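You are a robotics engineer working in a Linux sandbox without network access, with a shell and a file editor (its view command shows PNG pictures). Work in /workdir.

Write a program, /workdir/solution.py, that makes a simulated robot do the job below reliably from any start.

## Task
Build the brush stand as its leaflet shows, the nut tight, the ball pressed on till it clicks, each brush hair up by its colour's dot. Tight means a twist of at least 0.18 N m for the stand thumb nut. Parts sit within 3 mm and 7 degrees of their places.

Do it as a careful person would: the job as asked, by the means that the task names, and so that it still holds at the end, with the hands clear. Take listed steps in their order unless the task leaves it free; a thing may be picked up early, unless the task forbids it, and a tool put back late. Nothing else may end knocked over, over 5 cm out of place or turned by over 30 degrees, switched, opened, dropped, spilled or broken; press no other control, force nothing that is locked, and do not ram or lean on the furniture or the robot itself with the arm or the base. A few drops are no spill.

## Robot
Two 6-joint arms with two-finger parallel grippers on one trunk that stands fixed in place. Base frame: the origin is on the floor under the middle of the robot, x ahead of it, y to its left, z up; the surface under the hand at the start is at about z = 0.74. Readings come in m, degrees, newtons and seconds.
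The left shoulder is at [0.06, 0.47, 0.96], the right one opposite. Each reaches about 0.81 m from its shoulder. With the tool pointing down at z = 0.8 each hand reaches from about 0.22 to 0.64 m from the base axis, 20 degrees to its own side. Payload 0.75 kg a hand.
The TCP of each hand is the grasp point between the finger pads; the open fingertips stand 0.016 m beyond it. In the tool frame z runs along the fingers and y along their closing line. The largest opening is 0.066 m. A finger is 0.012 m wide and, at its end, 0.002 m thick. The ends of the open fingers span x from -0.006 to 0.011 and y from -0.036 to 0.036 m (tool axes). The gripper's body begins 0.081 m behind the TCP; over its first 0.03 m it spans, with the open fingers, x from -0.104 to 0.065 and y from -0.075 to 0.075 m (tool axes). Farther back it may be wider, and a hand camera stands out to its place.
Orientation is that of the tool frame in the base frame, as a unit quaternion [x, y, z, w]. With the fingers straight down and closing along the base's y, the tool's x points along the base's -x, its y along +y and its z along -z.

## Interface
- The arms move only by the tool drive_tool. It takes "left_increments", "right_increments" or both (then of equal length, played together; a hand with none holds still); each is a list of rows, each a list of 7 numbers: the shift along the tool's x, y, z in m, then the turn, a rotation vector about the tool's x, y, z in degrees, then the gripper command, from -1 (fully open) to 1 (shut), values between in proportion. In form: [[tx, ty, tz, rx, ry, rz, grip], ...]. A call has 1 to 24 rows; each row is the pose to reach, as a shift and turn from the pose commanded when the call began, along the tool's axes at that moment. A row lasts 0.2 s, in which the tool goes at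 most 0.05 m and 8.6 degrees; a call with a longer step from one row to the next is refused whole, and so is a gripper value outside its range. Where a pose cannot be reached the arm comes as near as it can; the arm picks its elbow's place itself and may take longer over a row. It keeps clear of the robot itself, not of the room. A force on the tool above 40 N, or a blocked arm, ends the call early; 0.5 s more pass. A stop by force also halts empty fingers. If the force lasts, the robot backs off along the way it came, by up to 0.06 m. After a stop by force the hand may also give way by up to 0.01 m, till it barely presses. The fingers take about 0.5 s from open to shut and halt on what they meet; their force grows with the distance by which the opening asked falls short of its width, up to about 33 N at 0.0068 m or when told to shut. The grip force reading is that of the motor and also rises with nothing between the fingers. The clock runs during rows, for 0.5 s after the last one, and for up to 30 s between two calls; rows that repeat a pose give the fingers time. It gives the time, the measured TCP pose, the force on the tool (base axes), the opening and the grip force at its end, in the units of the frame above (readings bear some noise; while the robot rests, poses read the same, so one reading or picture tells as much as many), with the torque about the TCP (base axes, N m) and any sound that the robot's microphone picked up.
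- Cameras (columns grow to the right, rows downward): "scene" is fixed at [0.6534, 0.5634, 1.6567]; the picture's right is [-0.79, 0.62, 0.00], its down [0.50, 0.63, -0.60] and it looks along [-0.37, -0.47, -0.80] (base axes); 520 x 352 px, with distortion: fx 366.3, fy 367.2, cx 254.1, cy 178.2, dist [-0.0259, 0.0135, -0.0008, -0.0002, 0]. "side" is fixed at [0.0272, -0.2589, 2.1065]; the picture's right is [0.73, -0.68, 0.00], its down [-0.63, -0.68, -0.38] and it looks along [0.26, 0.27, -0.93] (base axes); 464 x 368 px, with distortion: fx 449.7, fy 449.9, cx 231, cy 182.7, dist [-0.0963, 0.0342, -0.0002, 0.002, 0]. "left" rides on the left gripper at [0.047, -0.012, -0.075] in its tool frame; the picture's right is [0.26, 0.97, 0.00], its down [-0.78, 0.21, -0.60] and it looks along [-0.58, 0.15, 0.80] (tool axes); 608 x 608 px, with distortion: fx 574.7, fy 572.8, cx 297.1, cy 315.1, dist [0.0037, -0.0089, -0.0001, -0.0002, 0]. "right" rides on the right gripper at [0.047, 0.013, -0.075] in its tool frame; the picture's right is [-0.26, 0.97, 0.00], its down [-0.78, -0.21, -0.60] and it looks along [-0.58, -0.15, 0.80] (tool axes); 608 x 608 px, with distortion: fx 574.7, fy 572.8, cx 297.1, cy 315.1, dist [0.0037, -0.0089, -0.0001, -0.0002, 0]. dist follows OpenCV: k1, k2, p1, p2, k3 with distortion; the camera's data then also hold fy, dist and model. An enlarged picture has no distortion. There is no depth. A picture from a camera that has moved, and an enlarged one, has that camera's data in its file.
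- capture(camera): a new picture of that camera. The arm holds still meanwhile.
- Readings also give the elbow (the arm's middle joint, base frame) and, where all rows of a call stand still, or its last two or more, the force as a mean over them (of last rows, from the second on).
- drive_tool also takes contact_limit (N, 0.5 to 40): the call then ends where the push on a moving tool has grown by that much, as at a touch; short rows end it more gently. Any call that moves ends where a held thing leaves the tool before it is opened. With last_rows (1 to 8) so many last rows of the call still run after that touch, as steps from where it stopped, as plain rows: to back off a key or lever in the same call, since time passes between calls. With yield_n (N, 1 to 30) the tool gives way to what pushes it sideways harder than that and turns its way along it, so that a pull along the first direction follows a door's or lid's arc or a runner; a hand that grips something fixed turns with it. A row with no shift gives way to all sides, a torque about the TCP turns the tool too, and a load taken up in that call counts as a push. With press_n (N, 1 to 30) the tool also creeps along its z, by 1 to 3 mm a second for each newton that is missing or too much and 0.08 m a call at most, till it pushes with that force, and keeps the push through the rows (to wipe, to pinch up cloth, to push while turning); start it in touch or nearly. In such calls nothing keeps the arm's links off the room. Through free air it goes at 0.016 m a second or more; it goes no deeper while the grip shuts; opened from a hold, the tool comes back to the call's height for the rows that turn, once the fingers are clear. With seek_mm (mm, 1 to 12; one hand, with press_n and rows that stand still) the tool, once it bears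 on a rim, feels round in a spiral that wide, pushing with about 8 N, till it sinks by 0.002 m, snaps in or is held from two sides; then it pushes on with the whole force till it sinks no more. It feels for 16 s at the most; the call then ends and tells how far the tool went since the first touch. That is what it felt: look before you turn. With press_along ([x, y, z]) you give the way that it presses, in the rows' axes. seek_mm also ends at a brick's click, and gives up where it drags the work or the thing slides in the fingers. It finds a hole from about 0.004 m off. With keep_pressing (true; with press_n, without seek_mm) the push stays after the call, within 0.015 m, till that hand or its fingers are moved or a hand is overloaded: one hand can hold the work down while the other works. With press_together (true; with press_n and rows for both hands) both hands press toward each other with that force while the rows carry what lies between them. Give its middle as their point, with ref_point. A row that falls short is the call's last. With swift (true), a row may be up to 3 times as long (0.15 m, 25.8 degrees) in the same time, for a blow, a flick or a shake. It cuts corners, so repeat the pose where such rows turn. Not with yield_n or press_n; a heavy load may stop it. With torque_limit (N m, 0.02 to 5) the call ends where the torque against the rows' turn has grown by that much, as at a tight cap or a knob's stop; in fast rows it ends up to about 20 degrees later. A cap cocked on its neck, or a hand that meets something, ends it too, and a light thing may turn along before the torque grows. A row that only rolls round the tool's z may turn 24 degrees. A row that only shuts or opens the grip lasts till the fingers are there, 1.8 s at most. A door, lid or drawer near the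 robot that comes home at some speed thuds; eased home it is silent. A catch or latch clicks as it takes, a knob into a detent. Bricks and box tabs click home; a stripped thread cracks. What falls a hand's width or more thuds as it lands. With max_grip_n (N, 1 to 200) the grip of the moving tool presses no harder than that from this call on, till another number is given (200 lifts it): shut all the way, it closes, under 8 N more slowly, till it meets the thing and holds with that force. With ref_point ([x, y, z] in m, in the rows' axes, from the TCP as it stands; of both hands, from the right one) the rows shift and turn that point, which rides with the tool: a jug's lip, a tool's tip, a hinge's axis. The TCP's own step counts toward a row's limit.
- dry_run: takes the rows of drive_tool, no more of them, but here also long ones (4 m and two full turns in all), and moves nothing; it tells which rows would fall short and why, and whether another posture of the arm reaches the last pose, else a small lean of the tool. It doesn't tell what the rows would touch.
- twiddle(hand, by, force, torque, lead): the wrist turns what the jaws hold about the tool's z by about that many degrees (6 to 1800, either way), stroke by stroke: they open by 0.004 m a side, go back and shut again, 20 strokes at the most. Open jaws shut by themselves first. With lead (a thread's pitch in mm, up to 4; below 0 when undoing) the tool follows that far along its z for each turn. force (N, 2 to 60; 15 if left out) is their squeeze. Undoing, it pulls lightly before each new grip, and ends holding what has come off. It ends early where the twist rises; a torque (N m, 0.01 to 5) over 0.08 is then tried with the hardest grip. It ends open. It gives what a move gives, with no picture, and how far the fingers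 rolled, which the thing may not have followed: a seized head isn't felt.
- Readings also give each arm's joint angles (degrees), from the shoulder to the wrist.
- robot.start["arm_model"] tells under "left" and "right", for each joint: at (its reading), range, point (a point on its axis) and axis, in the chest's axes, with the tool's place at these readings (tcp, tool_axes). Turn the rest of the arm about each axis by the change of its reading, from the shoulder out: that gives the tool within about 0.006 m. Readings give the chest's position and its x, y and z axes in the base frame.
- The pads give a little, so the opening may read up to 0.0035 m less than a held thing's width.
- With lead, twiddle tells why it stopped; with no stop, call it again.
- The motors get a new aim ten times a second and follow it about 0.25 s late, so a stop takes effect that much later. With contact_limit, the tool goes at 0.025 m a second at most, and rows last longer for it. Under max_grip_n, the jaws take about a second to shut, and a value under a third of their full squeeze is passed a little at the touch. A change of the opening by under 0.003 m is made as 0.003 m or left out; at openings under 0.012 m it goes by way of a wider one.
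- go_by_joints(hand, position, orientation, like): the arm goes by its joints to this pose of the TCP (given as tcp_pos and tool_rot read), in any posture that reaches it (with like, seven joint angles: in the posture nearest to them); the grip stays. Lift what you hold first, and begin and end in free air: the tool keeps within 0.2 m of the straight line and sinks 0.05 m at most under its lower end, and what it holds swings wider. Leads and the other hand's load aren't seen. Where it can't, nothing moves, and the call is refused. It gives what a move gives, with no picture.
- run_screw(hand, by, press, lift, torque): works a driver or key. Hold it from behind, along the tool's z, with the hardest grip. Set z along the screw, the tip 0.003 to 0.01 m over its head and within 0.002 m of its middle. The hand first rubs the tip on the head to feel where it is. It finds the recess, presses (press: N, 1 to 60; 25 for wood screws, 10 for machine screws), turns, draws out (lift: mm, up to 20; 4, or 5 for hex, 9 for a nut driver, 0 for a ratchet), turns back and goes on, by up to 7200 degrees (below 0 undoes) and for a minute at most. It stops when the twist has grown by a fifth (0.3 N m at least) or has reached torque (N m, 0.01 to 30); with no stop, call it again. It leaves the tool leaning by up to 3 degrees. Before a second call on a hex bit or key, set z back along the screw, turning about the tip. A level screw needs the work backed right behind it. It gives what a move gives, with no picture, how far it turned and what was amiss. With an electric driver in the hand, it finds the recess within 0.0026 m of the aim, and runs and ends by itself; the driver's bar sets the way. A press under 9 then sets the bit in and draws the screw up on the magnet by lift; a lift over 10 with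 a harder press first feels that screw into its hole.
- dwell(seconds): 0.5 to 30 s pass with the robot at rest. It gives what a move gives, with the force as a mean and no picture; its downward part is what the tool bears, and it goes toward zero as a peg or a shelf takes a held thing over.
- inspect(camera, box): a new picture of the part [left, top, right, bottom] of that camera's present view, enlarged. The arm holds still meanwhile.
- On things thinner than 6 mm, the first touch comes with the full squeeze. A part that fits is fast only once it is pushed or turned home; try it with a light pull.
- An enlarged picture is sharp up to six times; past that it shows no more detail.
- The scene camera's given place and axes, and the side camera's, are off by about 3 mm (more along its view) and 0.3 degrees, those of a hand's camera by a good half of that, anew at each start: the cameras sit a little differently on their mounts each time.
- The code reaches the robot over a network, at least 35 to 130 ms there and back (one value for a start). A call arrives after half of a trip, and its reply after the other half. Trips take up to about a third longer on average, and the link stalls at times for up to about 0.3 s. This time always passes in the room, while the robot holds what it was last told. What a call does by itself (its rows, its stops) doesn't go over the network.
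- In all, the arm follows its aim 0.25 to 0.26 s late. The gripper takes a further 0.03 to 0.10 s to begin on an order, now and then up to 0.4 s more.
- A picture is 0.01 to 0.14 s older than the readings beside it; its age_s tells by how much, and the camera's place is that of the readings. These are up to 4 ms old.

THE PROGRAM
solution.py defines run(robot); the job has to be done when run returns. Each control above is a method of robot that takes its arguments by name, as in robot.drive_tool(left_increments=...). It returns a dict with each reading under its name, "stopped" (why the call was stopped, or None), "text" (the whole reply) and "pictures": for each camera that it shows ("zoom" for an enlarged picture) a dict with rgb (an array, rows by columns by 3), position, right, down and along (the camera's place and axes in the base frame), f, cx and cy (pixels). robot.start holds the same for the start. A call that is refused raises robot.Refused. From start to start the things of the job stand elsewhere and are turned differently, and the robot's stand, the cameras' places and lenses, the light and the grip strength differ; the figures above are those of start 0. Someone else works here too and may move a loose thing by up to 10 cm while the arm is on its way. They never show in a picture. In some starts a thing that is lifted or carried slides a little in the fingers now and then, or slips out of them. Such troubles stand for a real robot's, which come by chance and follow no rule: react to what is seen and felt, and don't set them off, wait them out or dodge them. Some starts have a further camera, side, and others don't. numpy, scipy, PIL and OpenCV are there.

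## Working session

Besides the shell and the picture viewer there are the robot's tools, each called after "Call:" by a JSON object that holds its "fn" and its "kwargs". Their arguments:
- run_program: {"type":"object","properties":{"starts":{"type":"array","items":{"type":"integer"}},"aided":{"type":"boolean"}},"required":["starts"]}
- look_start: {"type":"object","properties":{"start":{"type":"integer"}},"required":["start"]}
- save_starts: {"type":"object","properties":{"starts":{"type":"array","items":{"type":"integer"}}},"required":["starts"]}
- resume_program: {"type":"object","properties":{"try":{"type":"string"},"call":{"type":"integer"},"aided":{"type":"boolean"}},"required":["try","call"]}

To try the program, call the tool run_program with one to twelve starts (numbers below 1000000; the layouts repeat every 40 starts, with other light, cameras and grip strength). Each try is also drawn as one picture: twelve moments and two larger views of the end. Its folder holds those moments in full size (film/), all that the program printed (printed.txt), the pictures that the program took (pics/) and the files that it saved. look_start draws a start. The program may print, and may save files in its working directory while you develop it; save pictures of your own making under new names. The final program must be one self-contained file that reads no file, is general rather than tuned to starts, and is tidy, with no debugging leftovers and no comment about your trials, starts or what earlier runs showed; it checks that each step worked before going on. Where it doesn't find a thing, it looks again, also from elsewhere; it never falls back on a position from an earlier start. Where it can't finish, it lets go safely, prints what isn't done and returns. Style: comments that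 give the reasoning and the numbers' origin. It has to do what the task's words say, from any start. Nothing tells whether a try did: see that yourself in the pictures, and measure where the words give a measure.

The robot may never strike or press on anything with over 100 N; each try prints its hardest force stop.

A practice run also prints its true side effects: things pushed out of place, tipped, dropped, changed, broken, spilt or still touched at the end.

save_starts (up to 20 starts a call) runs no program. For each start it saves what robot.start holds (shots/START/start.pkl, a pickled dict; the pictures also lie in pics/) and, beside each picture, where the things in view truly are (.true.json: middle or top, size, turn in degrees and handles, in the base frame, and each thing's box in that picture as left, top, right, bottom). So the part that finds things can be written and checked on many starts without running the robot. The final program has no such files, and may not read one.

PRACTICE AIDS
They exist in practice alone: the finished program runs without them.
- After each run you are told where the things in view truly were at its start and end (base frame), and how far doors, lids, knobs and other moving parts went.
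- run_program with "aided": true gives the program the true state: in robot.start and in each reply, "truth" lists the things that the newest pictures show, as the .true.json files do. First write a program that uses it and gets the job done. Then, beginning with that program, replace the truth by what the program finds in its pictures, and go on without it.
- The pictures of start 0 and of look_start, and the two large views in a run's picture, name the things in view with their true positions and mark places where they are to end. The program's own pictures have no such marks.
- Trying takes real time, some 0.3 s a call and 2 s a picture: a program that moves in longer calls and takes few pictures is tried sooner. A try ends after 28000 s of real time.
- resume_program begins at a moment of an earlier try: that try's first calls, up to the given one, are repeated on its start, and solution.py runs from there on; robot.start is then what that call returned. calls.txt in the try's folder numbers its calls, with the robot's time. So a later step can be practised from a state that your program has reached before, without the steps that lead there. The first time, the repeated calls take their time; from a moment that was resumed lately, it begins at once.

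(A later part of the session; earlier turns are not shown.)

```bash
cd /workdir && wc -l src/*.py && cat src/g_finding.py
```

```text
   108 src/a_geometry.py
    98 src/b_kinematics.py
   201 src/c_shapes.py
   238 src/d_vision.py
   359 src/e_arm.py
   165 src/f_kit.py
   388 src/g_finding.py
   211 src/h_planning.py
   332 src/i_bench.py
   530 src/j_job.py
     7 src/z_run.py
  2637 total
# ---------------------------------------------------------------------------
# Finding things
# ---------------------------------------------------------------------------

CELL = 2.5 * MM


def find_dots(view):
    """The coloured dots that show on white ground: (place on the foot, pixel)."""
    least = view.rgb.min(2)
    ground = cv2.morphologyEx(least, cv2.MORPH_CLOSE, np.ones((51, 51)))
    spots = ((least < 0.68 * ground) & (view.free > 0)).astype(np.uint8)
    dots = []
    for outline in cv2.findContours(spots, cv2.RETR_LIST, cv2.CHAIN_APPROX_NONE)[0]:
        if len(outline) < 16:
            continue
        centre, sides, _ = cv2.fitEllipse(outline)
        size = max(sides) / view.scale(view.at_height(centre, MAT + 14 * MM))
        if not 9 * MM < size < 18 * MM or cv2.contourArea(outline) < 0.92 * math.pi * sides[0] * sides[1] / 4:
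            continue
        white = np.median(view.colours(centre + 1.4 * (outline[:, 0] - centre)), axis=0)
        hue, saturation, _ = hsv(255 * view.colours(np.array(centre)) / np.maximum(white, 1))
        if hsv(white)[1] < 0.42:
            index = 1 if saturation < 0.25 else min(range(2, 8), key=lambda k: abs(wrap(hue - PAINTS[COLOURS[k]][0], 360)))
            dots.append((station(index, 65 * MM, 14 * MM), centre))
    return dots


def find_foot(shape, view):
    """A fit of the foot in one view, begun from its dots; or None."""
    dots = find_dots(view)
    if len(dots) < 4:
        return None
    places, pixels = (np.array(column) for column in zip(*dots))
    seen = view.at_height(pixels, MAT + 14 * MM)
    guesses = []
    for a, b in itertools.combinations(range(len(dots)), 2):
        rotation = about_z(heading(seen[a] - seen[b]) - heading(places[a] - places[b]))
        frame = pose(rotation, (seen[a] + seen[b] - rotation @ (places[a] + places[b])) / 2)
        guesses.append((frame, np.linalg.norm(apply(frame, places) - seen, axis=1) < 14 * MM))
    frame, good = max(guesses, key=lambda guess: guess[1].sum())
    if good.sum() < 4:
        return None
    doubt = np.array([0.03] * 3 + [3 * DEG] * 3)

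    def misfit(step):
        return np.r_[(view.pixels(apply(nudged(frame, step * doubt), places[good])) - pixels[good]).ravel(), step]

    fit = Fit(shape, nudged(frame, least_squares(misfit, np.zeros(6)).x * doubt), [view], doubt, pivot=0 * Z, reach=4)
    return fit if fit.support > 0.55 else None


class Sighting:
    """The foot as one picture shows it, for calibrating that picture's arm."""

    def __init__(self, view, fit):
        self.view, self.frame = view, fit.frame
        self.from_camera = inverse(view.frame) @ fit.frame
        lever = np.eye(6)
        lever[:3, 3:] = np.cross(np.eye(3), fit.frame[:3, 3] - view.eye).T
        # Readings are steady to 0.1 mm and about a milliradian.
        noise = lever @ np.diag([0.12 * MM] * 3 + [0.0007] * 3) ** 2 @ lever.T
        self.weight = np.linalg.inv(np.linalg.cholesky(fit.covariance + noise))

    def misfit(self, foot):
        arm = self.view.arm
        seen = arm.corrected(self.view.reported, self.view.joints) @ arm.true_mount @ self.from_camera
        return self.weight @ difference(seen, foot)


def calibrate(arms, sightings):
    """Set the arms' errors so that all sightings agree on one level foot: (its pose, each one's misfit)."""
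    def foot(values):
        return pose(about_z(values[2]), (values[0], values[1], MAT))

    def misfit(values):
        for arm, errors in zip(arms, values[3:].reshape(len(arms), -1)):
            arm.set_errors(errors * ERROR_SIZES)
        return np.concatenate([values[3:]] + [sighting.misfit(foot(values)) for sighting in sightings])

    last = sightings[-1].frame
    guess = np.concatenate([last[:2, 3], [heading(last[:, 0])]] + [arm.errors / ERROR_SIZES for arm in arms])
    values = least_squares(misfit, guess, method="lm", xtol=1e-4).x
    return foot(values), np.linalg.norm(misfit(values)[len(values) - 3:].reshape(-1, 6), axis=1)


def votes(views, paint, points):
    """In what share of the views that show them these points have that paint."""
    shown, painted = np.zeros((2, *points.shape[:-1]), np.float32)
    for view in views:
        pixels = view.pixels(points)
        shown += (here := view.shows(pixels))
        painted[here] += view.painted(paint, pixels[here])
    return painted / (shown + 0.3)


def find_patch(views, paint, cells, pattern, yaws):
    """The level pose in which a pattern (weights for points about its origin) best matches the paint."""
    shares, patch = votes(views, paint, cells), grid((0.7, 1.0), CELL)
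    found = []
    for yaw in yaws:
        scores = cv2.filter2D(shares, -1, np.float32(pattern(patch @ about_z(yaw))), borderType=cv2.BORDER_CONSTANT)
        found.append((scores.max(), pose(about_z(yaw), cells.reshape(-1, 3)[scores.argmax()])))
    return max(found, key=first)[1]


def find_board(views, guess):
    """The middle of the board's top: a grey rectangle with wood all round it."""
    def pattern(points):
        beyond = (abs(points[..., :2]) - np.divide(BOARD_SIDES, 2)).max(-1)
        return np.clip(-beyond / CELL, -1, 1) * (abs(beyond) < 0.02)

    return find_patch(views, "grey", guess[:3, 3] + grid((0.6, 1.1), CELL), pattern,
                      heading(guess[:, 0]) + np.arange(-20, 20, 0.5) * DEG)


def find_leaflet(views, board):
    """The leaflet's face, from its lower edge: the line behind the board where the table turns white."""
    def pattern(points):
        beyond = np.maximum(-points[..., 0], abs(points[..., 1]) - LEAFLET_SIDES[1] / 2)
        return np.clip(-beyond / CELL, -1, 1) * (abs(beyond) < 0.02) * (points[..., 0] < 0.03)

    cells = apply(board, (0.31, 0, TABLE - MAT)) + grid((0.3, 1.1), CELL)
    edge = find_patch(views, "white", cells, pattern, np.arange(-40, 40) * DEG)
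    return Thing("leaflet", Block((*LEAFLET_SIDES, 0.02)),
                 edge @ pose(about_y(LEAFLET_LEAN - math.pi / 2)) @ pose(position=(LEAFLET_SIDES[0] / 2, 0, -0.01)))


def ground(points, things):
    """These points, dropped onto whatever level thing is under them."""
    heights = [thing.frame[2, 3] + thing.shape.top(apply(inverse(thing.frame), points))
               for thing in things if thing.axis[2] > 0.99]
    return points + (np.max(heights, axis=0, initial=TABLE) - points[..., 2])[..., None] * Z


def taken_up(points, things):
    """Which points lie in or within 2 mm of one of the things."""
    near = np.zeros(points.shape[:-1], bool)
    for thing in things:
        near |= thing.shape.distance(apply(inverse(thing.frame), points)) < 2 * MM
    return near


def clash(a, b):
    """Whether two things can't both be where they are: one lies mostly in the other, or reaches 5 mm into it.

    A brush may do the latter, for the shapes lack the holes that it stands in.
    """
    for one, other in ((a, b), (b, a)):
        if isinstance(one.shape, Turned) and not isinstance(other.shape, Slab):
            distances = other.shape.distance(apply(inverse(other.frame) @ one.frame, one.shape.skin))
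            if (one.paint == other.paint and np.median(distances) < 3 * MM
                    or distances.min() < -5 * MM and not (a.slender or b.slender)):
                return True
    return False


def clearest(views, points, others):
    """The views in the order of how fully and from how near they show these points."""
    return sorted(views, key=lambda view: norm(view.eye - points[0]) - view.sees(points, others).mean())


def centred(shape, rotation, middle):
    return pose(rotation, middle - rotation @ shape.middle)


def resting(shape, rotation, spot):
    """The pose of a shape so turned that lies with its middle over this spot."""
    frame = centred(shape, rotation, spot)
    return shifted(frame, (spot[2] - apply(frame, shape.skin)[:, 2].min()) * Z)


def rest_turns(part, step):
    """The ways in which a part may be turned when at rest."""
    for lean in part.rests:
        span = 90 if part.keyed else 1 if lean % math.pi == 0 else 180 if part.reversible and lean > 1 else 360
        for azimuth in range(0, span, step):
            yield about_z(azimuth * DEG) @ about_y(lean)


def likeness(part, frame, views, others):
    """How well a pose explains the views that show it, by paint and by edges: from 0 to about 1."""
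    scores = []
    for view in clearest(views, apply(frame, part.coat[::len(part.coat) // 20]), others)[:8]:
        hull = cv2.convexHull(np.float32(view.pixels(apply(frame, part.coat))), returnPoints=False)[:, 0]
        rim = around(part.coat[hull], 60)[0]
        core = rim * Z if part.slender else part.shape.middle
        seen = view.sees(apply(frame, core + 0.7 * (rim - core)), others)
        if seen.mean() > (0.25 if part.slender else 0.6):
            inner, outer, outside = (view.painted(part.paint, view.pixels(apply(frame, core + share * (rim - core))))
                                     [seen].mean() for share in (0.5, 0.8, 1.8 if part.slender else 1.3))
            edges = 2 * match(part.shape, frame, view, 2 * MM, others)[0]
            scores.append(edges * (0.3 + 0.35 * (inner + outer)) * (1 - 0.5 * outside))
    # Nothing hangs in the air, nor does one half of a leaning brush. From afar, heights are good to about 5 mm.
    skin, along = apply(frame, part.shape.skin), part.shape.skin[:, 2]
    heights = (skin - ground(skin, others))[:, 2]
    halves = (along < 0.11, along > 0.08) if part.slender and frame[2, 2] < 0.9 else [...]
    aloft = max(max(heights[half].min() for half in halves) - 5 * MM, 0)
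    return sum(scores) / (len(scores) + 0.4) / (1 + aloft / (5 * MM))


def aligned(part, frame, view, reach, others):
    """A guess slid to match one view: along the ground or, if that is seen edge on, across the line of sight."""
    steep = unit(apply(frame, part.shape.middle) - view.eye)[2] < -0.3 and not part.slender
    shift = (match(part.shape, frame, view, reach, others, Z if steep else None)[1] - frame)[:3, 3]
    # A brush's sides tell nothing about a shift along it.
    return shifted(frame, shift - part.slender * (shift @ frame[:3, 2]) * frame[:3, 2])


def matched(shape, guess, views, reach, others):
    """How well a guess can be slid to match each view by itself, in all, and the shift that each takes."""
    scores, frames = zip(*(match(shape, guess, view, reach, others) for view in views))
    return sum(scores), [(frame - guess)[:3, 3] for frame in frames]


def find_compact(part, views, cells, others):
    """Guesses of a part's pose on these cells of the ground: where its paint shows, its outline is tried."""
    def tries(spot, view, step):
        return sorted((match(shape, resting(shape, rotation, spot), view, 0.8 * shape.size, others, Z)
                       for rotation in rest_turns(part, 360 if shape.smooth else step)), key=first, reverse=True)

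    shape, spots = part.shape, []
    shares = votes(views, part.paint, cells + shape.middle) * (cells[..., 0] > TABLE_EDGE)
    shares[taken_up(cells, [thing for thing in others if thing.paint == part.paint])] *= 0.3
    # A patch counts for less where its paint goes on all round it.
    size = 2 * round(0.7 * shape.radius / CELL) + 1
    density = cv2.blur(shares, (size, size)) - 0.7 * cv2.blur(shares, (3 * size, 3 * size))
    # The discs and the dish are coloured like the table and the leaflet, so for them paint tells less.
    while (best := density.max()) > 0.15 and len(spots) < (120 if part.keyed else 30):
        row, column = divmod(int(density.argmax()), density.shape[1])
        cv2.circle(density, (column, row), round(shape.size / CELL), 0, -1)
        spot = cells[row, column]
        clear = clearest(views, circle(spot + shape.middle, 1.5 * shape.radius, 8)[0], others)
        spots.append((tries(spot, clear[0], 45)[0][0] * (best + (1 if part.keyed else 0.2)), spot, clear))
    for _, spot, clear in sorted(spots, key=first, reverse=True)[:6]:
        for _, guess in tries(spot, clear[0], 15)[:2]:
            yield Fit(shape, guess, [view for view in clear if view.arm is clear[0].arm][:3],
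                      [6 * MM] * 3 + [8 * DEG] * 3, others).frame


def streak_ends(paint, views):
    """Pairs of points between which a rod of this paint may run.

    A streak in a view spans a plane, which cuts the ground or another such plane in a line.
    """
    streaks = []
    for view in views:
        for outline in cv2.findContours(view.painted(paint) * view.free, cv2.RETR_LIST, cv2.CHAIN_APPROX_SIMPLE)[0]:
            centre, (width, length), angle = cv2.minAreaRect(outline)
            if width > length:
                width, length, angle = length, width, angle + 90
            if length > max(25, 2.5 * width) and width > 4:
                ends = view.rays(centre + np.outer((-0.5, 0.5), length * level((angle + 90) * DEG)[:2]))
                streaks.append([view.eye, unit(np.cross(*ends)), *ends])
    streaks = np.reshape(streaks, (-1, 4, 3))
    eyes, normals, rays = streaks[:, 0], streaks[:, 1], streaks[:, 2:]
    a, b = np.nonzero(abs(normals @ normals.T) < 0.97)
    ranges = ((eyes[b] - eyes[a]) * normals[b]).sum(1)[:, None] / ((rays[a] * normals[b, None]).sum(2) + 1e-9)
    ends = (eyes[a, None] + ranges[..., None] * rays[a])[((0.05 < ranges) & (ranges < 0.8)).all(1)]
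    ends = np.vstack([ends, *(eyes[:, None] + rays * (floor + 5 * MM - eyes[:, None, 2:]) / np.minimum(rays[..., 2:], -1e-3)
                              for floor in (TABLE, MAT))])
    return np.vstack([ends, ends[:, ::-1]])


def slid_along(part, frame, views, others):
    """A brush's pose on the same line, slid and perhaps turned end for end.

    The handle has to cover the paint, and the ferrule what goes on from there unlike the plain ground.
    """
    along, handle = np.arange(-100, 240) * MM, part.coat[:, 2].max()
    painted, striped = np.zeros((2, len(along)))
    for view in views:
        points = apply(aligned(part, frame, view, 4 * MM, others), np.outer(along, Z))
        aside = np.cross(frame[:3, 2], unit(points - view.eye))
        strip = view.pixels(points + np.multiply.outer(np.arange(-7, 8) * MM, unit(aside)))
        weights = view.sees(points, others) * (aside ** 2).sum(1)
        painted += weights * (view.painted(part.paint, strip[6:9]).mean(0) - 0.4)
        striped += weights * (np.minimum(view.colours(strip).std(0).mean(1) / 25, 1) - 0.5)

    def score(way):
        heights = way[1] * (along - way[0])
        return painted @ ((0 <= heights) & (heights < handle)) + 0.5 * striped @ ((handle <= heights) & (heights < 0.18)) - abs(way[0])

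    tip, sense = max(itertools.product(along, (1, -1)), key=score)
    return frame @ pose(np.diag([sense, 1, sense]), tip * Z)


def find_slender(part, views, holes, others):
    """Guesses of a brush's pose: standing in one of the holes, or with its ferrule at the end of a streak."""
    length = part.coat[:, 2].max()
    ends = np.vstack([holes[:, None] + (0 * Z, length * Z), streak_ends(part.paint, views)])
    axes = unit(ends[:, 1] - ends[:, 0])
    tips = ends[:, 1] - length * axes
    points = tips[:, None] + np.linspace(0.25, 0.97, 10)[:, None] * length * axes[:, None]
    scores = np.zeros(len(tips))
    for view in views:
        aside = 9 * MM * unit(np.cross(axes[:, None], points - view.eye))
        on, left, right = (view.painted(part.paint, view.pixels(points + sense * aside)) for sense in (0, -1, 1))
        scores += (view.shows(view.pixels(points)) * np.where(on, ~(left | right), -0.2)).sum(1)
    scores[(points[..., 2].min(1) < TABLE - 5 * MM) | (taken_up(points, others).mean(1) > 0.5)] = 0
    for among in (len(holes), None, None, None):
        if scores[best := scores[:among].argmax()] > 0:
            scores[np.linalg.norm(points - points[best], axis=2).max(1) < 8 * MM] = 0
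            clear = clearest(views, points[best], others)[:8]
            axis, tip = slid_along(part, pose(swing(Z, axes[best]), tips[best]), clear, others)[:3, 2:].T
            misses = np.linalg.norm(np.cross(holes - tip, axis), axis=1)
            if abs(axis[2]) > 0.98 and misses.min() < 10 * MM:
                axis = axis * np.sign(axis[2])
                tip = tip + axis * ((holes[misses.argmin()] - tip) @ axis)
            yield Fit(part.shape, pose(swing(Z, axis), tip), clear, [2 * MM] * 3 + [2 * DEG] * 3, others, reach=4).frame


def find_parts(parts, views, cells, holes, others):
    """Give those of the parts that the views show their poses: the surest first, and no two in one place.

    Each also gets all its fair guesses, best first, to be looked at closely.
    """
    cells, candidates = ground(cells, others), []
    for part in parts:
        frames = find_slender(part, views, holes, others) if part.slender else find_compact(part, views, cells, others)
        # Level edges and seams can pass for a lying brush, but hardly anything for a standing one.
        candidates += [(likeness(part, frame, views, others) * (0.6 if part.slender and frame[2, 2] < 0.9 else 1), part, frame)
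                       for frame in frames]
        part.guesses = []
    for score, part, frame in sorted(candidates, key=first, reverse=True):
        found = Thing(part.name, part.shape, frame, paint=part.paint)
        known = [thing for thing in (*others, *parts) if thing.frame is not None and thing is not part]
        if score > 0.2 and not any(clash(found, thing) for thing in known):
            part.guesses.append(frame)
            if score > 0.4 and part.frame is None:
                part.frame, part.doubtful = frame, not (part.slender and frame[2, 2] > 0.99)


def find_hole(shape, middle, views, others):
    """The ball's turn as told by its hole, a dark spot in a lighter ring; None if no view shows that."""
    turns = np.array([about_z(azimuth) @ about_y(lean) for lean in np.arange(0, 181, 4) * DEG
                      for azimuth in np.linspace(0, 2 * math.pi, 1 + int(90 * math.sin(lean)), endpoint=False)])
    face = np.array([circle(1.2 * MM * Z, 1.8 * MM, 12)[0], circle(0 * Z, 5.6 * MM, 12)[0]]) - shape.middle
    contrast = np.zeros(len(turns))
    for view, slip in zip(views, matched(shape, pose(position=middle - shape.middle), views, 14 * MM, others)[1]):
        points = middle + slip + np.einsum("nij,rkj->rnki", turns, face)
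        spot, ring = view.colours(view.pixels(points)).sum(-1)
        facing = (turns[..., 2] * unit(points[0, :, 0] - view.eye)).sum(1) * view.sees(points[0, :, 0], others)
        # The hole is under half as bright as the face round it, while shading alone takes off up to a fifth.
        contrast += np.clip(3 * facing - 0.3, 0, 1) * (0.8 - spot.mean(1) / (np.percentile(ring, 20, axis=1) + 1))
    return turns[contrast.argmax()] if contrast.max() > 0.2 else None


def examine(part, guess, views, others):
    """A part's pose from enlarged views of where it is guessed to be. Every way of resting is tried."""
    def fitted(frame, slips, lean):
        return Fit(shape, frame, views, [10 * MM] * 3 + [lean, lean, 5 * DEG], others, reach=7, slips=slips)

    def leaning(frame, reach=14 * MM):
        return fitted(frame, matched(shape, frame, views, reach, others)[1], 10 * DEG)

    def merit(fit):
        return fit.hits - 0.4 * fit.count - fit.slip ** 2

    def brush_fit(frame):
        for _ in range(2):
            # One that stands upright is at the bottom of its hole.
            frame = frame if frame[2, 2] > 0.98 else slid_along(part, frame, views, others)
            fit = fitted(frame, [(aligned(part, frame, view, 12 * MM, others) - frame)[:3, 3] for view in views], 5 * DEG)
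            frame = fit.frame
        return fit

    shape = part.shape
    if part.slender:
        fits = [brush_fit(guess)]
        if fits[0].support < 0.8 and in_rack(part, guess):
            fits += [brush_fit(pose(turn(7 * DEG * level(k * 60 * DEG)), (*guess[:2, 3], MAT + RACK_STEP))) for k in range(6)]
        return max(fits, key=merit).frame
    middle = apply(guess, shape.middle)
    if shape.smooth and (rotation := find_hole(shape, middle, views, others)) is not None:
        best = leaning(centred(shape, rotation, middle))
    else:
        frames = [centred(shape, rotation, middle) for rotation in rest_turns(part, 15)]
        tries = sorted(((*matched(shape, frame, views, 14 * MM, others), frame) for frame in frames), key=first, reverse=True)
        best = max((fitted(frame, slips, 1e-4) for _, slips, frame in tries[:16]), key=merit)
        # It may also lean on something, either side up. A ring of eight holes leaves such a disc's turn unsure by 45 degrees.
        odd = max(map(leaning, (best.frame, best.frame @ shape.turned_over, guess)), key=merit)
        odd = max(odd, leaning(odd.frame @ pose(about_z(45 * DEG)), 3 * MM), key=merit)
        best = odd if merit(odd) > merit(best) + 0.15 * best.count else best
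    seated = resting(shape, best.frame[:3, :3], ground(apply(best.frame, shape.middle), others))
    return seated if abs(seated - best.frame)[2, 3] < 2.5 * MM else best.frame
```

```bash
cd /workdir && cat src/i_bench.py src/f_kit.py
```

```text
# ---------------------------------------------------------------------------
# The bench: what is where, and the looking that keeps this true
# ---------------------------------------------------------------------------

class Bench:
    def __init__(self, robot):
        self.robot = robot
        self.foot = Thing("foot", foot_shape(), close=True, paint="white")
        self.foot_doubtful = False
        self.stack, self.brushes = stack_parts(), brush_parts()
        self.parts = self.stack + self.brushes
        _, _, self.sockets, _, self.guide, _, self.nut, self.ball = self.stack
        # Until the bench has been seen, all the room up to a standing brush's hair counts as taken.
        self.fixtures = [Thing("unknown", Block((1.0, 1.6, 0.2)), pose(position=(0.65, 0, TABLE + 0.105)))]
        self.board = None
        self.arms = left, right = [Arm(robot, side, self.obstacles) for side in ("left", "right")]
        left.other, right.other = right, left
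        self.chance = np.random.default_rng(0)

    def others(self, *but):
        return [thing for thing in (self.foot, *self.fixtures, *self.parts) if thing.frame is not None and thing not in but]

    def obstacles(self):
        """All that stands in the arms' way. A brush that isn't surely elsewhere may be in any empty hole of the racks."""
        things = self.others(*(arm.load for arm in self.arms))
        missing = [brush for brush in self.brushes if not brush.taken and (brush.frame is None or brush.doubtful and brush.axis[2] < 0.9)]
        if missing and self.board is not None:
            things += [Thing("unseen brush", missing[0].shape, pose(position=hole)) for hole in rack_holes(self.board)
                       if not any(thing.slender and norm((thing.frame[:3, 3] - hole)[:2]) < 0.02 for thing in self.others())]
        return things

    def stand(self):
        return [self.foot] + [part for part in self.stack if part.fitted]

    def place_of(self, part):
        """Where a part belongs. A brush follows the holes, for the discs have some play on the post."""
        seat = self.foot.frame @ part.seat
        if not (part.slender and self.guide.fitted):
            return seat
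        low, high = (min((apply(disc.frame, station(k, HOLE_RING, 3 * MM)) for k in range(8)),
                         key=lambda hole: norm(hole - seat[:3, 3])) for disc in (self.sockets, self.guide))
        return pose(None, (*(low + high)[:2] / 2, seat[2, 3]))

    def centre(self, part):
        """The post centres a part better than a picture can tell. Its turn stays as measured, and a nut's or ball's height."""
        place = self.place_of(part)[:3, 3]
        if part in (self.nut, self.ball):
            place[2] = part.frame[2, 3]
        part.frame, part.close = pose(about_z(heading(part.frame[:, 0])), place), True

    def nearer_arm(self, point):
        """The arm nearer to a point, with its fingers out of the picture and the other arm out of its way."""
        arm = min(self.arms, key=lambda arm: norm(arm.shoulder - point))
        arm.other.park()
        arm.open()
        return arm

    # -- the survey

    def overlook(self, arm, target):
        """A picture of a place from high above, as steep as the arm can reach."""
        arm.open()
        for tilt in range(-15, 50, 10):
            joints = arm.reach(arm.looking(target, 0.42, heading(target - arm.shoulder), tilt * DEG))
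            if joints is not None and gap(arm.balls(joints), arm.surroundings()) > 10 * MM:
                arm.travel(joints)
                break
        return arm.look()

    def sweep(self, arm, shift=0 * Z):
        """Overlapping pictures of an arm's half of the bench."""
        rows = (0.02, 0.18, 0.34) if arm.side == "left" else (-0.08, -0.22, -0.36)
        views = [self.overlook(arm, self.foot.frame[:3, 3] + shift * (1, arm.sign, 0) + (x, y, 0))
                 for k, y in enumerate(rows) for x in (-0.21, -0.05, 0.11)[::(-1) ** k]]
        arm.park()
        return views

    def circle_foot(self, arm):
        """Pictures of the foot from postures as unlike each other as can be had."""
        target, things, options = apply(self.foot.frame, 40 * MM * Z), arm.surroundings(), []
        for distance, azimuth, tilt, roll in self.chance.uniform((0.22, -50, 0, -60), (0.42, 50, 50, 60), (600, 4)):
            azimuth = heading(target - arm.shoulder) + azimuth * DEG
            joints = arm.reach(arm.looking(target, distance, azimuth, tilt * DEG, roll * DEG, row=-0.1))
            if joints is not None and gap(arm.balls(joints), things) > 20 * MM:
                options.append((distance, joints))
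        if not options:
            raise Trouble(f"the {arm.side} arm can't get a view of the foot")
        options = np.array([joints for _, joints in sorted(options, key=first)[:60]])
        weights, chosen, views = (3, 3, 2, 1, 1, 1), [arm.joints], []
        for _ in range(8):
            chosen.append(options[cdist(options * weights, np.multiply(chosen, weights)).min(1).argmax()])
        for joints in sorted(chosen[1:], key=lambda joints: joints[3]):
            arm.travel(joints)
            views.append(arm.look())
        return views

    def survey(self):
        """Calibrate both arms on the foot, whose dots make a good target, and find everything else."""
        views, sightings = [], []

        def take_in(new):
            views.extend(new)
            sightings.extend(Sighting(view, fit) for view in new if (fit := find_foot(self.foot.shape, view)))
            if sightings:
                self.foot.frame, _ = calibrate(self.arms, sightings)

        for arm in self.arms:
            arm.set_errors(0 * arm.errors)
            arm.park()
        for y, x in itertools.product((0, 0.25, -0.2), (0.5, 0.3)):
            if not sightings:
                take_in([self.overlook(self.arms[0], np.array([x, y, MAT]) + self.chance.uniform(-0.03, 0.03, 3))])
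        if not sightings:
            raise Trouble("the foot is not to be seen")
        for arm in self.arms:
            take_in(self.circle_foot(arm))
            take_in(self.sweep(arm))
        # A sound sighting misfits by 2 to 5 standard deviations. A few worse ones
        # are bad fits; more of them mean that the foot was moved meanwhile.
        for _ in range(5):
            self.foot.frame, misfits = calibrate(self.arms, sightings)
            if misfits.max() < 8:
                break
            del sightings[misfits.argmax()]
        if misfits.max() > 20 or any(sum(sighting.view.arm is arm for sighting in sightings) < 5 for arm in self.arms):
            raise Trouble("the views of the foot don't agree")
        # The foot stands 3 cm beyond the board's middle, unless it has been moved.
        board = self.foot.frame @ pose(position=-0.03 * X)
        for view in views:
            view.arm.mount_doubt = 1.5 * MM
            view.relocate()
        self.find_fixtures(views, board)
        self.find(self.parts, views)

    def find_fixtures(self, views, board):
        for view in views:
            view.balance(board)
        self.board = find_board(views, board)
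        self.fixtures = [*furniture(), *board_fixtures(self.board), find_leaflet(views, self.board)]

    # -- finding things again

    def find(self, parts, views, sides=(0.54, 1.2)):
        """Look for parts on and round the board: the large ones first, for they may hide the small."""
        for view in views:
            view.balance(self.board)
        cells = apply(self.board, 0.03 * X) + grid(sides, CELL)
        holes = np.array([*rack_holes(self.board), *(self.place_of(brush)[:3, 3] for brush in self.brushes if self.guide.fitted)])
        for kind in ((True, False), (False, True), (False, False)):
            find_parts([part for part in parts if (part.keyed, part.slender) == kind], views, cells, holes, self.others())

    def take_stock(self):
        """Find all loose parts anew, each time from somewhat other places. Those not seen keep their last place."""
        self.arms[1].park()
        shift = self.chance.uniform((-0.07, -0.06, 0), (0.07, 0.08, 0))
        views = [view for arm in self.arms for view in self.sweep(arm, shift)]
        before = {part: part.frame for part in self.parts if not part.fitted}
        for part in before:
            part.frame = None
        self.find_fixtures(views, self.board)
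        self.find(list(before), views, (0.62, 1.5))
        for part, frame in before.items():
            if part.frame is None:
                part.frame, part.doubtful = frame, True

    def views_round(self, points, radius, screens):
        """Three enlarged pictures of a place, from low down, across its length and from directions unlike each other."""
        def wish(direction):
            return (2 * abs(direction[2] + 0.55) + 40 * abs(direction @ (points[-1] - points[0]))
                    + 4 * max((direction @ unit(middle - view.eye) for view in views), default=0))

        middle, views = np.mean(points, axis=0), []
        arm = self.nearer_arm(middle)
        for _ in range(3):
            arm.travel(vantage(arm, points, screens, wish))
            views.append(arm.look_closely(middle, radius))
            views[-1].balance(self.board)
        return views

    def confirm(self, part):
        """Look closely where a part is believed to be. If it is there, take its exact pose; else forget its place."""
        others = self.others(part)
        for _ in range(2):
            believed = part.middle
            views = self.views_round(apply(part.frame, np.outer((0.5, 1.5), part.shape.middle)), part.shape.size + 18 * MM, others)
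            part.frame = examine(part, part.frame, views, others)
            if likeness(part, part.frame, views, others) < 0.4:
                part.frame = None
                return False
            # Farther off than this, it may have been cut by a picture's edge.
            if norm(part.middle - believed) < 10 * MM:
                break
        return True

    def guesses(self, part):
        """Where to look for a part: where it was last, at its place, round about, and then anywhere on the bench."""
        if part.frame is not None:
            part.last_seen = part.middle
            yield part.frame
            if norm((part.last_seen - self.place_of(part)[:3, 3])[:2]) < 10 * MM:
                yield shifted(self.place_of(part), part.drop * Z)
        earlier = part.guesses
        if part.last_seen is not None:
            arm = self.nearer_arm(spot := np.array([*part.last_seen[:2], MAT]))
            self.find([part], [self.overlook(arm, target) for target in circle(spot, 0.11, 5)[0]])
        yield from part.guesses[:4] + earlier
        self.take_stock()
        yield from part.guesses

    def locate(self, part):
        tried = []
        for guess in self.guesses(part):
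            middle, part.frame = apply(guess, part.shape.middle), None
            if all(norm(middle - other) > 10 * MM for other in tried):
                tried.append(middle)
                part.frame = guess
                if self.confirm(part):
                    part.guesses = []
                    return
        raise Trouble(f"the {part.name} is not to be seen")

    def move_stand(self, frame):
        """Take the foot to be in this pose, level on the board, and all that is on it to have gone along."""
        back, self.foot.frame = inverse(self.foot.frame), pose(about_z(heading(frame[:, 0])), (*frame[:2, 3], MAT))
        for part in self.parts:
            if part.fitted:
                part.frame = self.foot.frame @ back @ part.frame

    def fit_disc(self, disc, views, doubt):
        """A fit of a disc on the post; its square hole lets it turn by 4 degrees either way."""
        return max((Fit(disc.shape, disc.frame @ pose(about_z(angle * DEG)), views, [doubt, doubt, 0.3 * MM, 1e-4, 1e-4, 4 * DEG],
                        self.others(disc), reach=10) for angle in (0, -4, 4, -8, 8)), key=lambda fit: fit.hits)

    def locate_stand(self):
        """Find the foot again, with all that is on it, and see how the discs with the holes are turned."""
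        arm = self.nearer_arm(self.foot.middle)
        for target in circle(self.foot.middle, 0.06, 5)[0]:
            if fit := find_foot(Group(self.stand()), self.overlook(arm, target)):
                self.move_stand(fit.frame)
                break
        loose = self.others(self.foot, *(part for part in self.parts if part.fitted))
        views = self.views_round([apply(self.foot.frame, 55 * MM * Z)], 0.1, loose)
        fit = Fit(self.foot.shape, self.foot.frame, views, [3 * MM] * 3 + [1e-4, 1e-4, 3 * DEG], self.others(self.foot),
                  pivot=0 * Z, reach=14)
        if fit.support < 0.45:
            raise Trouble("the stand is not to be seen")
        self.move_stand(fit.frame)
        self.foot_doubtful = False
        for disc in (self.sockets, self.guide):
            if disc.fitted:
                disc.frame = self.fit_disc(disc, views, 0.5 * MM).frame
                self.centre(disc)

    # -- measuring from close by

    def measure(self, part, views, reach, doubt=(3 * MM, 3 * MM, 1.5 * MM)):
        """Refine the pose of a part at rest that is within reach of where it is believed to be."""
        if in_rack(part, part.frame):
            floor = MAT + RACK_STEP * (part.frame[2, 3] > MAT + 0.6 * RACK_STEP)
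            part.frame = shifted(part.frame, (floor - part.frame[2, 3]) * Z)
        others, lean = self.others(part), (2 if part.keyed else 0.3) * DEG
        slips = [(aligned(part, part.frame, view, reach, others) - part.frame)[:3, 3] for view in views]
        doubt, axes = [*doubt, lean, lean, 5 * DEG], None
        if part.slender:
            # One camera sees only a short piece of it, which tells little of its lean or its place along itself.
            lean = (0.05 if views[0].arm is views[-1].arm else 2) * DEG
            doubt, axes = [2 * MM, 2 * MM, 0.3 * MM, lean, lean, lean], part.frame[:3, :3]
        fit = max((Fit(part.shape, part.frame, views, doubt, others, axes=axes, reach=10, slips=slips)
                   for slips in (0, slips)), key=lambda fit: fit.hits)
        # Where nothing is, grain and chance edges give a support of up to a third.
        if fit.support < 0.42:
            raise Trouble(f"the {part.name} is not where it should be")
        part.frame = fit.frame

    def stand_shift(self, view):
        """How far from its known place a view shows the stand, which is the error left in that view's pose."""
        stand = self.stand()
        fit = Fit(Group(stand), self.foot.frame, [view], [0.5 * MM] * 3 + [1e-4] * 3, self.others(*stand), reach=10)
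        shift = (fit.frame - self.foot.frame)[:3, 3]
        if fit.count > 100 and (fit.support < 0.35 or norm(shift[:2]) > 3 * MM):
            self.foot_doubtful = True
            raise Trouble("the stand has moved")
        return shift * (fit.hits > 60)

    def hole_shift(self, view, hole):
        """How far from where it is expected a view shows a hole of the racks."""
        shape, guess, others = rack_hole_shape(), pose(position=hole), [brush for brush in self.brushes if brush.frame is not None]
        fit = Fit(shape, match(shape, guess, view, 6 * MM, others, Z)[1], [view], [2 * MM, 2 * MM, *[1e-5] * 4], others, reach=3)
        return (fit.frame - guess)[:3, 3] * (fit.support > 0.42)

    def at_stand(self, frame):
        return norm((frame - self.foot.frame)[:2, 3]) < 0.05

    def as_seen(self, part, goal, view):
        """A part's goal, shifted to where a view shows the stand or the rack that it is at."""
        if in_rack(part, goal):
            return shifted(goal, self.hole_shift(view, (*goal[:2, 3], MAT)))
        return shifted(goal, self.stand_shift(view)) if self.at_stand(goal) else goal

    def watch(self, arm, views):
        """Measure how the load sits in the hand; it may have slid or swivelled between the pads."""
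        part, tool, others = arm.load, arm.tool, self.others(arm.load)
        pinch = apply(inverse(arm.in_hand), (FINGER_MIDDLE, 0, FINGER_TIP - PINCH))
        axes, doubt = tool[:3, :3], [1 * MM, 0.5 * MM, 1 * MM, 0.7 * DEG, 3 * DEG, 2 * DEG]
        if part.slender:
            # If it were free to, a fit would slide along the handle's taper to suit a blurred width.
            axes, doubt = axes @ swing(Z, arm.in_hand[:3, 2] * (1, 0, 1)), [1 * MM, 0.5 * MM, 0.3 * MM, 1 * DEG, 3 * DEG, 1 * DEG]

        def fit_from(guess):
            return Fit(part.shape, guess, views, doubt, others, axes=axes, pivot=pinch, reach=10)

        def search(guesses):
            guesses = [aligned(part, guess, views[-1], 8 * MM, others) for guess in guesses]
            if part.slender:
                guesses = [tool @ between_pads(inverse(tool) @ guess) for guess in guesses]
            return max(map(fit_from, guesses), key=lambda fit: fit.hits)

        fit = fit_from(tool @ arm.in_hand)
        if fit.support < 0.75:
            # Each step swings the part's far end by about 3 mm. One outline of the ball can't tell its swing.
            at_pinch, step = tool @ arm.in_hand @ pose(position=pinch), 3 * MM / part.shape.size * tool[:3, 1]
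            swung = search(nudged(at_pinch, np.r_[0 * Z, k * step]) @ pose(position=-pinch)
                           for k in ([0] if part.shape.smooth else range(-6, 7)))
            fit = swung if swung.hits > 1.15 * fit.hits else fit
        if fit.support < 0.42 and part.keyed:
            # Only a dish or disc has edges enough to tell how far it has sunk away from the camera.
            fit = search(shifted(tool @ arm.in_hand, -depth * MM * Z) for depth in (3, 6, 9, 12))
        if fit.support < 0.42 or not arm.holds(part):
            raise Trouble(f"the {part.name} has slipped")
        part.frame, arm.in_hand = fit.frame, inverse(tool) @ fit.frame


# ---------------------------------------------------------------------------
# The kit. Sizes are in mm, measured in enlarged pictures from several sides.
# ---------------------------------------------------------------------------

TABLE = 0.740
TABLE_EDGE = 0.18
MAT = TABLE + 12 * MM
TIGHT = 0.18
ROD_TOP = 146 * MM
POST_SHOULDER = 115 * MM
HOLE_RING = 40 * MM
# The sockets' floor is 3 mm above the underside of their disc, which sits at 44 mm.
SOCKET_FLOOR = 47 * MM
# A rack's holes narrow this far above the board. A brush put back may rest on that step, leaning by up to 8 degrees.
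RACK_STEP = 7 * MM
BOARD_SIDES = (0.32, 0.80)
BOARD_GREY = np.array([128.0, 135.0, 133.0])
# The leaflet is an A3 tent card whose face leans back by 35 degrees.
LEAFLET_SIDES = (0.297, 0.42)
LEAFLET_LEAN = 35 * DEG

# The dots, anticlockwise from above as on the leaflet.
COLOURS = ("white", "black", "purple", "blue", "green", "yellow", "orange", "red")
# A paint is: hue and its spread (degrees), least and most saturation, least and most value.
PAINTS = {
    "white": (0, 180, 0.0, 0.14, 0.64, 2.0),
    "black": (0, 180, 0.0, 0.50, 0.0, 0.35),
    "purple": (270, 22, 0.35, 1.0, 0.15, 2.0),
    "blue": (222, 22, 0.40, 1.0, 0.15, 2.0),
    "green": (125, 30, 0.35, 1.0, 0.15, 2.0),
    "yellow": (52, 11, 0.58, 1.0, 0.35, 2.0),
    "orange": (26, 12, 0.66, 1.0, 0.45, 2.0),
    "red": (0, 12, 0.50, 1.0, 0.28, 2.0),
    "brown": (22, 11, 0.22, 0.64, 0.12, 0.62),
    "brass": (45, 14, 0.45, 1.0, 0.20, 2.0),
    "wood": (48, 26, 0.16, 0.60, 0.45, 2.0),
    "grey": (0, 180, 0.0, 0.16, 0.3, 2.0),
}


class Part(Thing):
    """A loose part.

    width is its diameter where it is gripped, and floor the height in it down
    to which the fingertips go. slants are the angles between the fingers and
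    its axis at which it can be fitted, best first. rests are the leans of its
    axis at which it comes to rest. drop is how far above its seat it is let go.
    A reversible part fits either way up, and a keyed one has a square hole.
    """

    def __init__(self, name, shape, paint, width, floor, slants, rests=(0,), drop=0, reversible=False, keyed=False):
        super().__init__(name, shape, paint=paint)
        self.width, self.floor, self.drop = width * MM, floor * MM, drop * MM
        self.slants, self.rests = slants, np.array(rests) * DEG
        self.reversible, self.keyed = reversible, keyed
        self.coat = shape.skin
        self.seat = None
        self.guesses, self.last_seen = [], None
        self.taken = self.fitted = False
        self.doubtful = True

    def either_way(self):
        """Its pose and, if it is reversible, the same with the other end taken as its top."""
        return [self.frame] + [self.frame @ self.shape.turned_over] * self.reversible


def foot_shape():
    # The white dot is a mere outline and the rim is rounded, so neither gives a clear edge.
    dots = station_circles(65 * MM, 14.2 * MM, 6.9 * MM, 24)[1:]
    post = [line(a, b, 24) for a, b in zip(square(5 * MM, 14 * MM), square(5 * MM, POST_SHOULDER))]
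    return Turned([(0, 0), (76, 0), (76, 14), (4.9, 14), (4.9, 115), (2.9, 118), (2.9, 145), (2, 146), (0, 146)],
                  dots + post, slice(5, None))


def hubbed(rim, height, marks=()):
    """A dish or disc round the hub that they all have, with its square hole."""
    profile = [(5, 0), *rim, (12.5, rim[-1][1]), (12.5, height), (5, height)]
    return Turned(profile, square_edges(5.25 * MM, height * MM) + list(marks), slice(1, -1))


def tube(outer, inner, height):
    return Turned([(inner, 0), (outer, 0), (outer, height), (inner, height)])


def ball_shape():
    """It is turned in six bands, and can rest on each; its hole is in the flat one."""
    marks = [circle(0 * Z, 7 * MM, 30), circle(0 * Z, 4.3 * MM, 20), circle(1.2 * MM * Z, 3.2 * MM, 20)]
    shape = Turned([(0, 9), (3.2, 9), (3.2, 1.2), (4.3, 0), (7, 0), (10.5, 4), (12, 10), (10.5, 16), (6.5, 20.5), (0, 22)],
                   marks, smooth=True)
    shape.middle = 10 * MM * Z
    return shape


def brush_shape(ferrule):
    """All handles swell alike over their length, which ends where the ferrule begins."""
    handle = [(radius, share * ferrule) for radius, share in
              ((2.2, 0.003), (3.25, 0.25), (4.4, 0.5), (4.8, 0.62), (5.0, 0.76), (4.85, 0.86), (4.45, 0.93), (3.8, 1))]
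    ends = [circle(0 * Z, 1.9 * MM, 14), circle(ferrule * MM * Z, 3.8 * MM, 20)]
    return Turned([(0, 0), *handle, (3.7, 175), (0, 190)], ends, slice(0, 9), rims=False)


def furniture():
    """The table, and the robot's own deck and plinths with the 25 mm by which the robot keeps clear of them."""
    plinth = Turned([(0, 0), (90, 0), (90, 160), (0, 160)])
    return [Thing("table", Slab((1.0, 1.6, 0.1)), pose(position=(TABLE_EDGE + 0.5, 0, TABLE - 0.05)), close=True),
            Thing("deck", Block((0.4, 1.3, 0.1)), pose(position=(-0.01, 0, 0.808))),
            *(Thing("plinth", plinth, pose(position=(0.06, y, 0.83))) for y in (0.47, -0.47))]


def board_fixtures(board):
    """The board, given the middle of its top, and what is fixed on it."""
    blocks = [("far rack", (30, 210, 35), (30, -255)), ("near rack", (30, 210, 35), (-60, -255)),
              ("washer's rest", (32, 7, 8), (-110, 45)), ("peg", (14, 14, 12), (45, 135))]
    things = [Thing(name, Block(np.array(sides) * MM), board @ pose(position=np.r_[place, sides[2] / 2] * MM), paint="wood")
              for name, sides, place in blocks]
    return things + [Thing("board", Slab((*BOARD_SIDES, 0.04)), shifted(board, -0.02 * Z), close=True)]


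def rack_hole_shape():
    return Turned([(4.5, 34), (6, 34), (6, 35), (4.5, 35)], [circle(35 * MM * Z, 3.8 * MM, 40)], slice(0))


def rack_holes(board):
    return apply(board, [(x * MM, (-255 + 55 * k) * MM, 0) for x in (30, -60) for k in (-1.5, -0.5, 0.5, 1.5)])


def in_rack(part, frame):
    return part.slender and frame[2, 2] > 0.98 and frame[2, 3] < MAT + 20 * MM


def stack_parts():
    """What goes on the post, in the leaflet's order, each seated on the one before."""
    nut = Turned([(3.35, 0.65), (4, 0), (7.5, 0), (7.5, 4), (12, 4), (13, 5), (13, 13), (12, 14), (3.35, 14)])
    parts = [
        Part("drip dish", hubbed([(54, 0), (56, 8), (53.5, 8), (51, 3)], 16),
             "white", 25, 5.5, (50, 55, 45), keyed=True),
        Part("short sleeve", tube(11.5, 7.55, 14), "black", 23, 3, (48, 55, 42), (0, 90, 35), reversible=True),
        Part("socket disc", hubbed([(50, 0), (50, 11)], 23, station_circles(HOLE_RING, 11 * MM, 5.15 * MM)),
             "wood", 25, 13.5, (32, 25, 40, 50), keyed=True),
        Part("long sleeve", tube(11.5, 7.55, 34), "black", 23, 16, (25, 15, 35, 45, 55), (0, 90, 35), reversible=True),
        Part("guide disc", hubbed([(50, 0), (50, 5.2), (49.3, 6)], 18, station_circles(HOLE_RING, 6 * MM, 5.7 * MM)),
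             "brown", 25, 8.5, (25, 15, 35, 45, 55), keyed=True),
        Part("washer", tube(11, 3.5, 3), "red", 22, -1, (10, 18, 26, 35), drop=2.2, reversible=True),
        Part("thumb nut", nut, "brass", 26, 2, (18, 26, 35, 45), (0, 42, 90, 180), drop=5.6),
        Part("ball", ball_shape(), "brown", 24, 3, (10, 18, 26, 35, 45), (0, 49, 76, 104, 132, 167), drop=2),
    ]
    height = 14 * MM
    for part in parts:
        part.seat = pose(position=height * Z)
        height += part.shape.height
    # The ball does not reach the nut, for its hole is only 9 mm deep.
    parts[-1].seat = pose(position=(ROD_TOP - 9 * MM) * Z)
    return parts


def brush_parts():
    ferrules = dict(white=137, black=134.5, purple=142, blue=145.5, green=139.5, yellow=144, orange=148, red=151.5)
    brushes = [Part(f"{colour} brush", brush_shape(ferrules[colour]), colour, 10, 108, (45, 35, 55, 65, 78, 88),
                    (0, 89), drop=2) for colour in COLOURS]
    for index, brush in enumerate(brushes):
        brush.seat = pose(position=station(index, HOLE_RING, SOCKET_FLOOR))
        brush.coat = brush.coat[brush.coat[:, 2] < (ferrules[COLOURS[index]] + 1) * MM]
    return brushes
```

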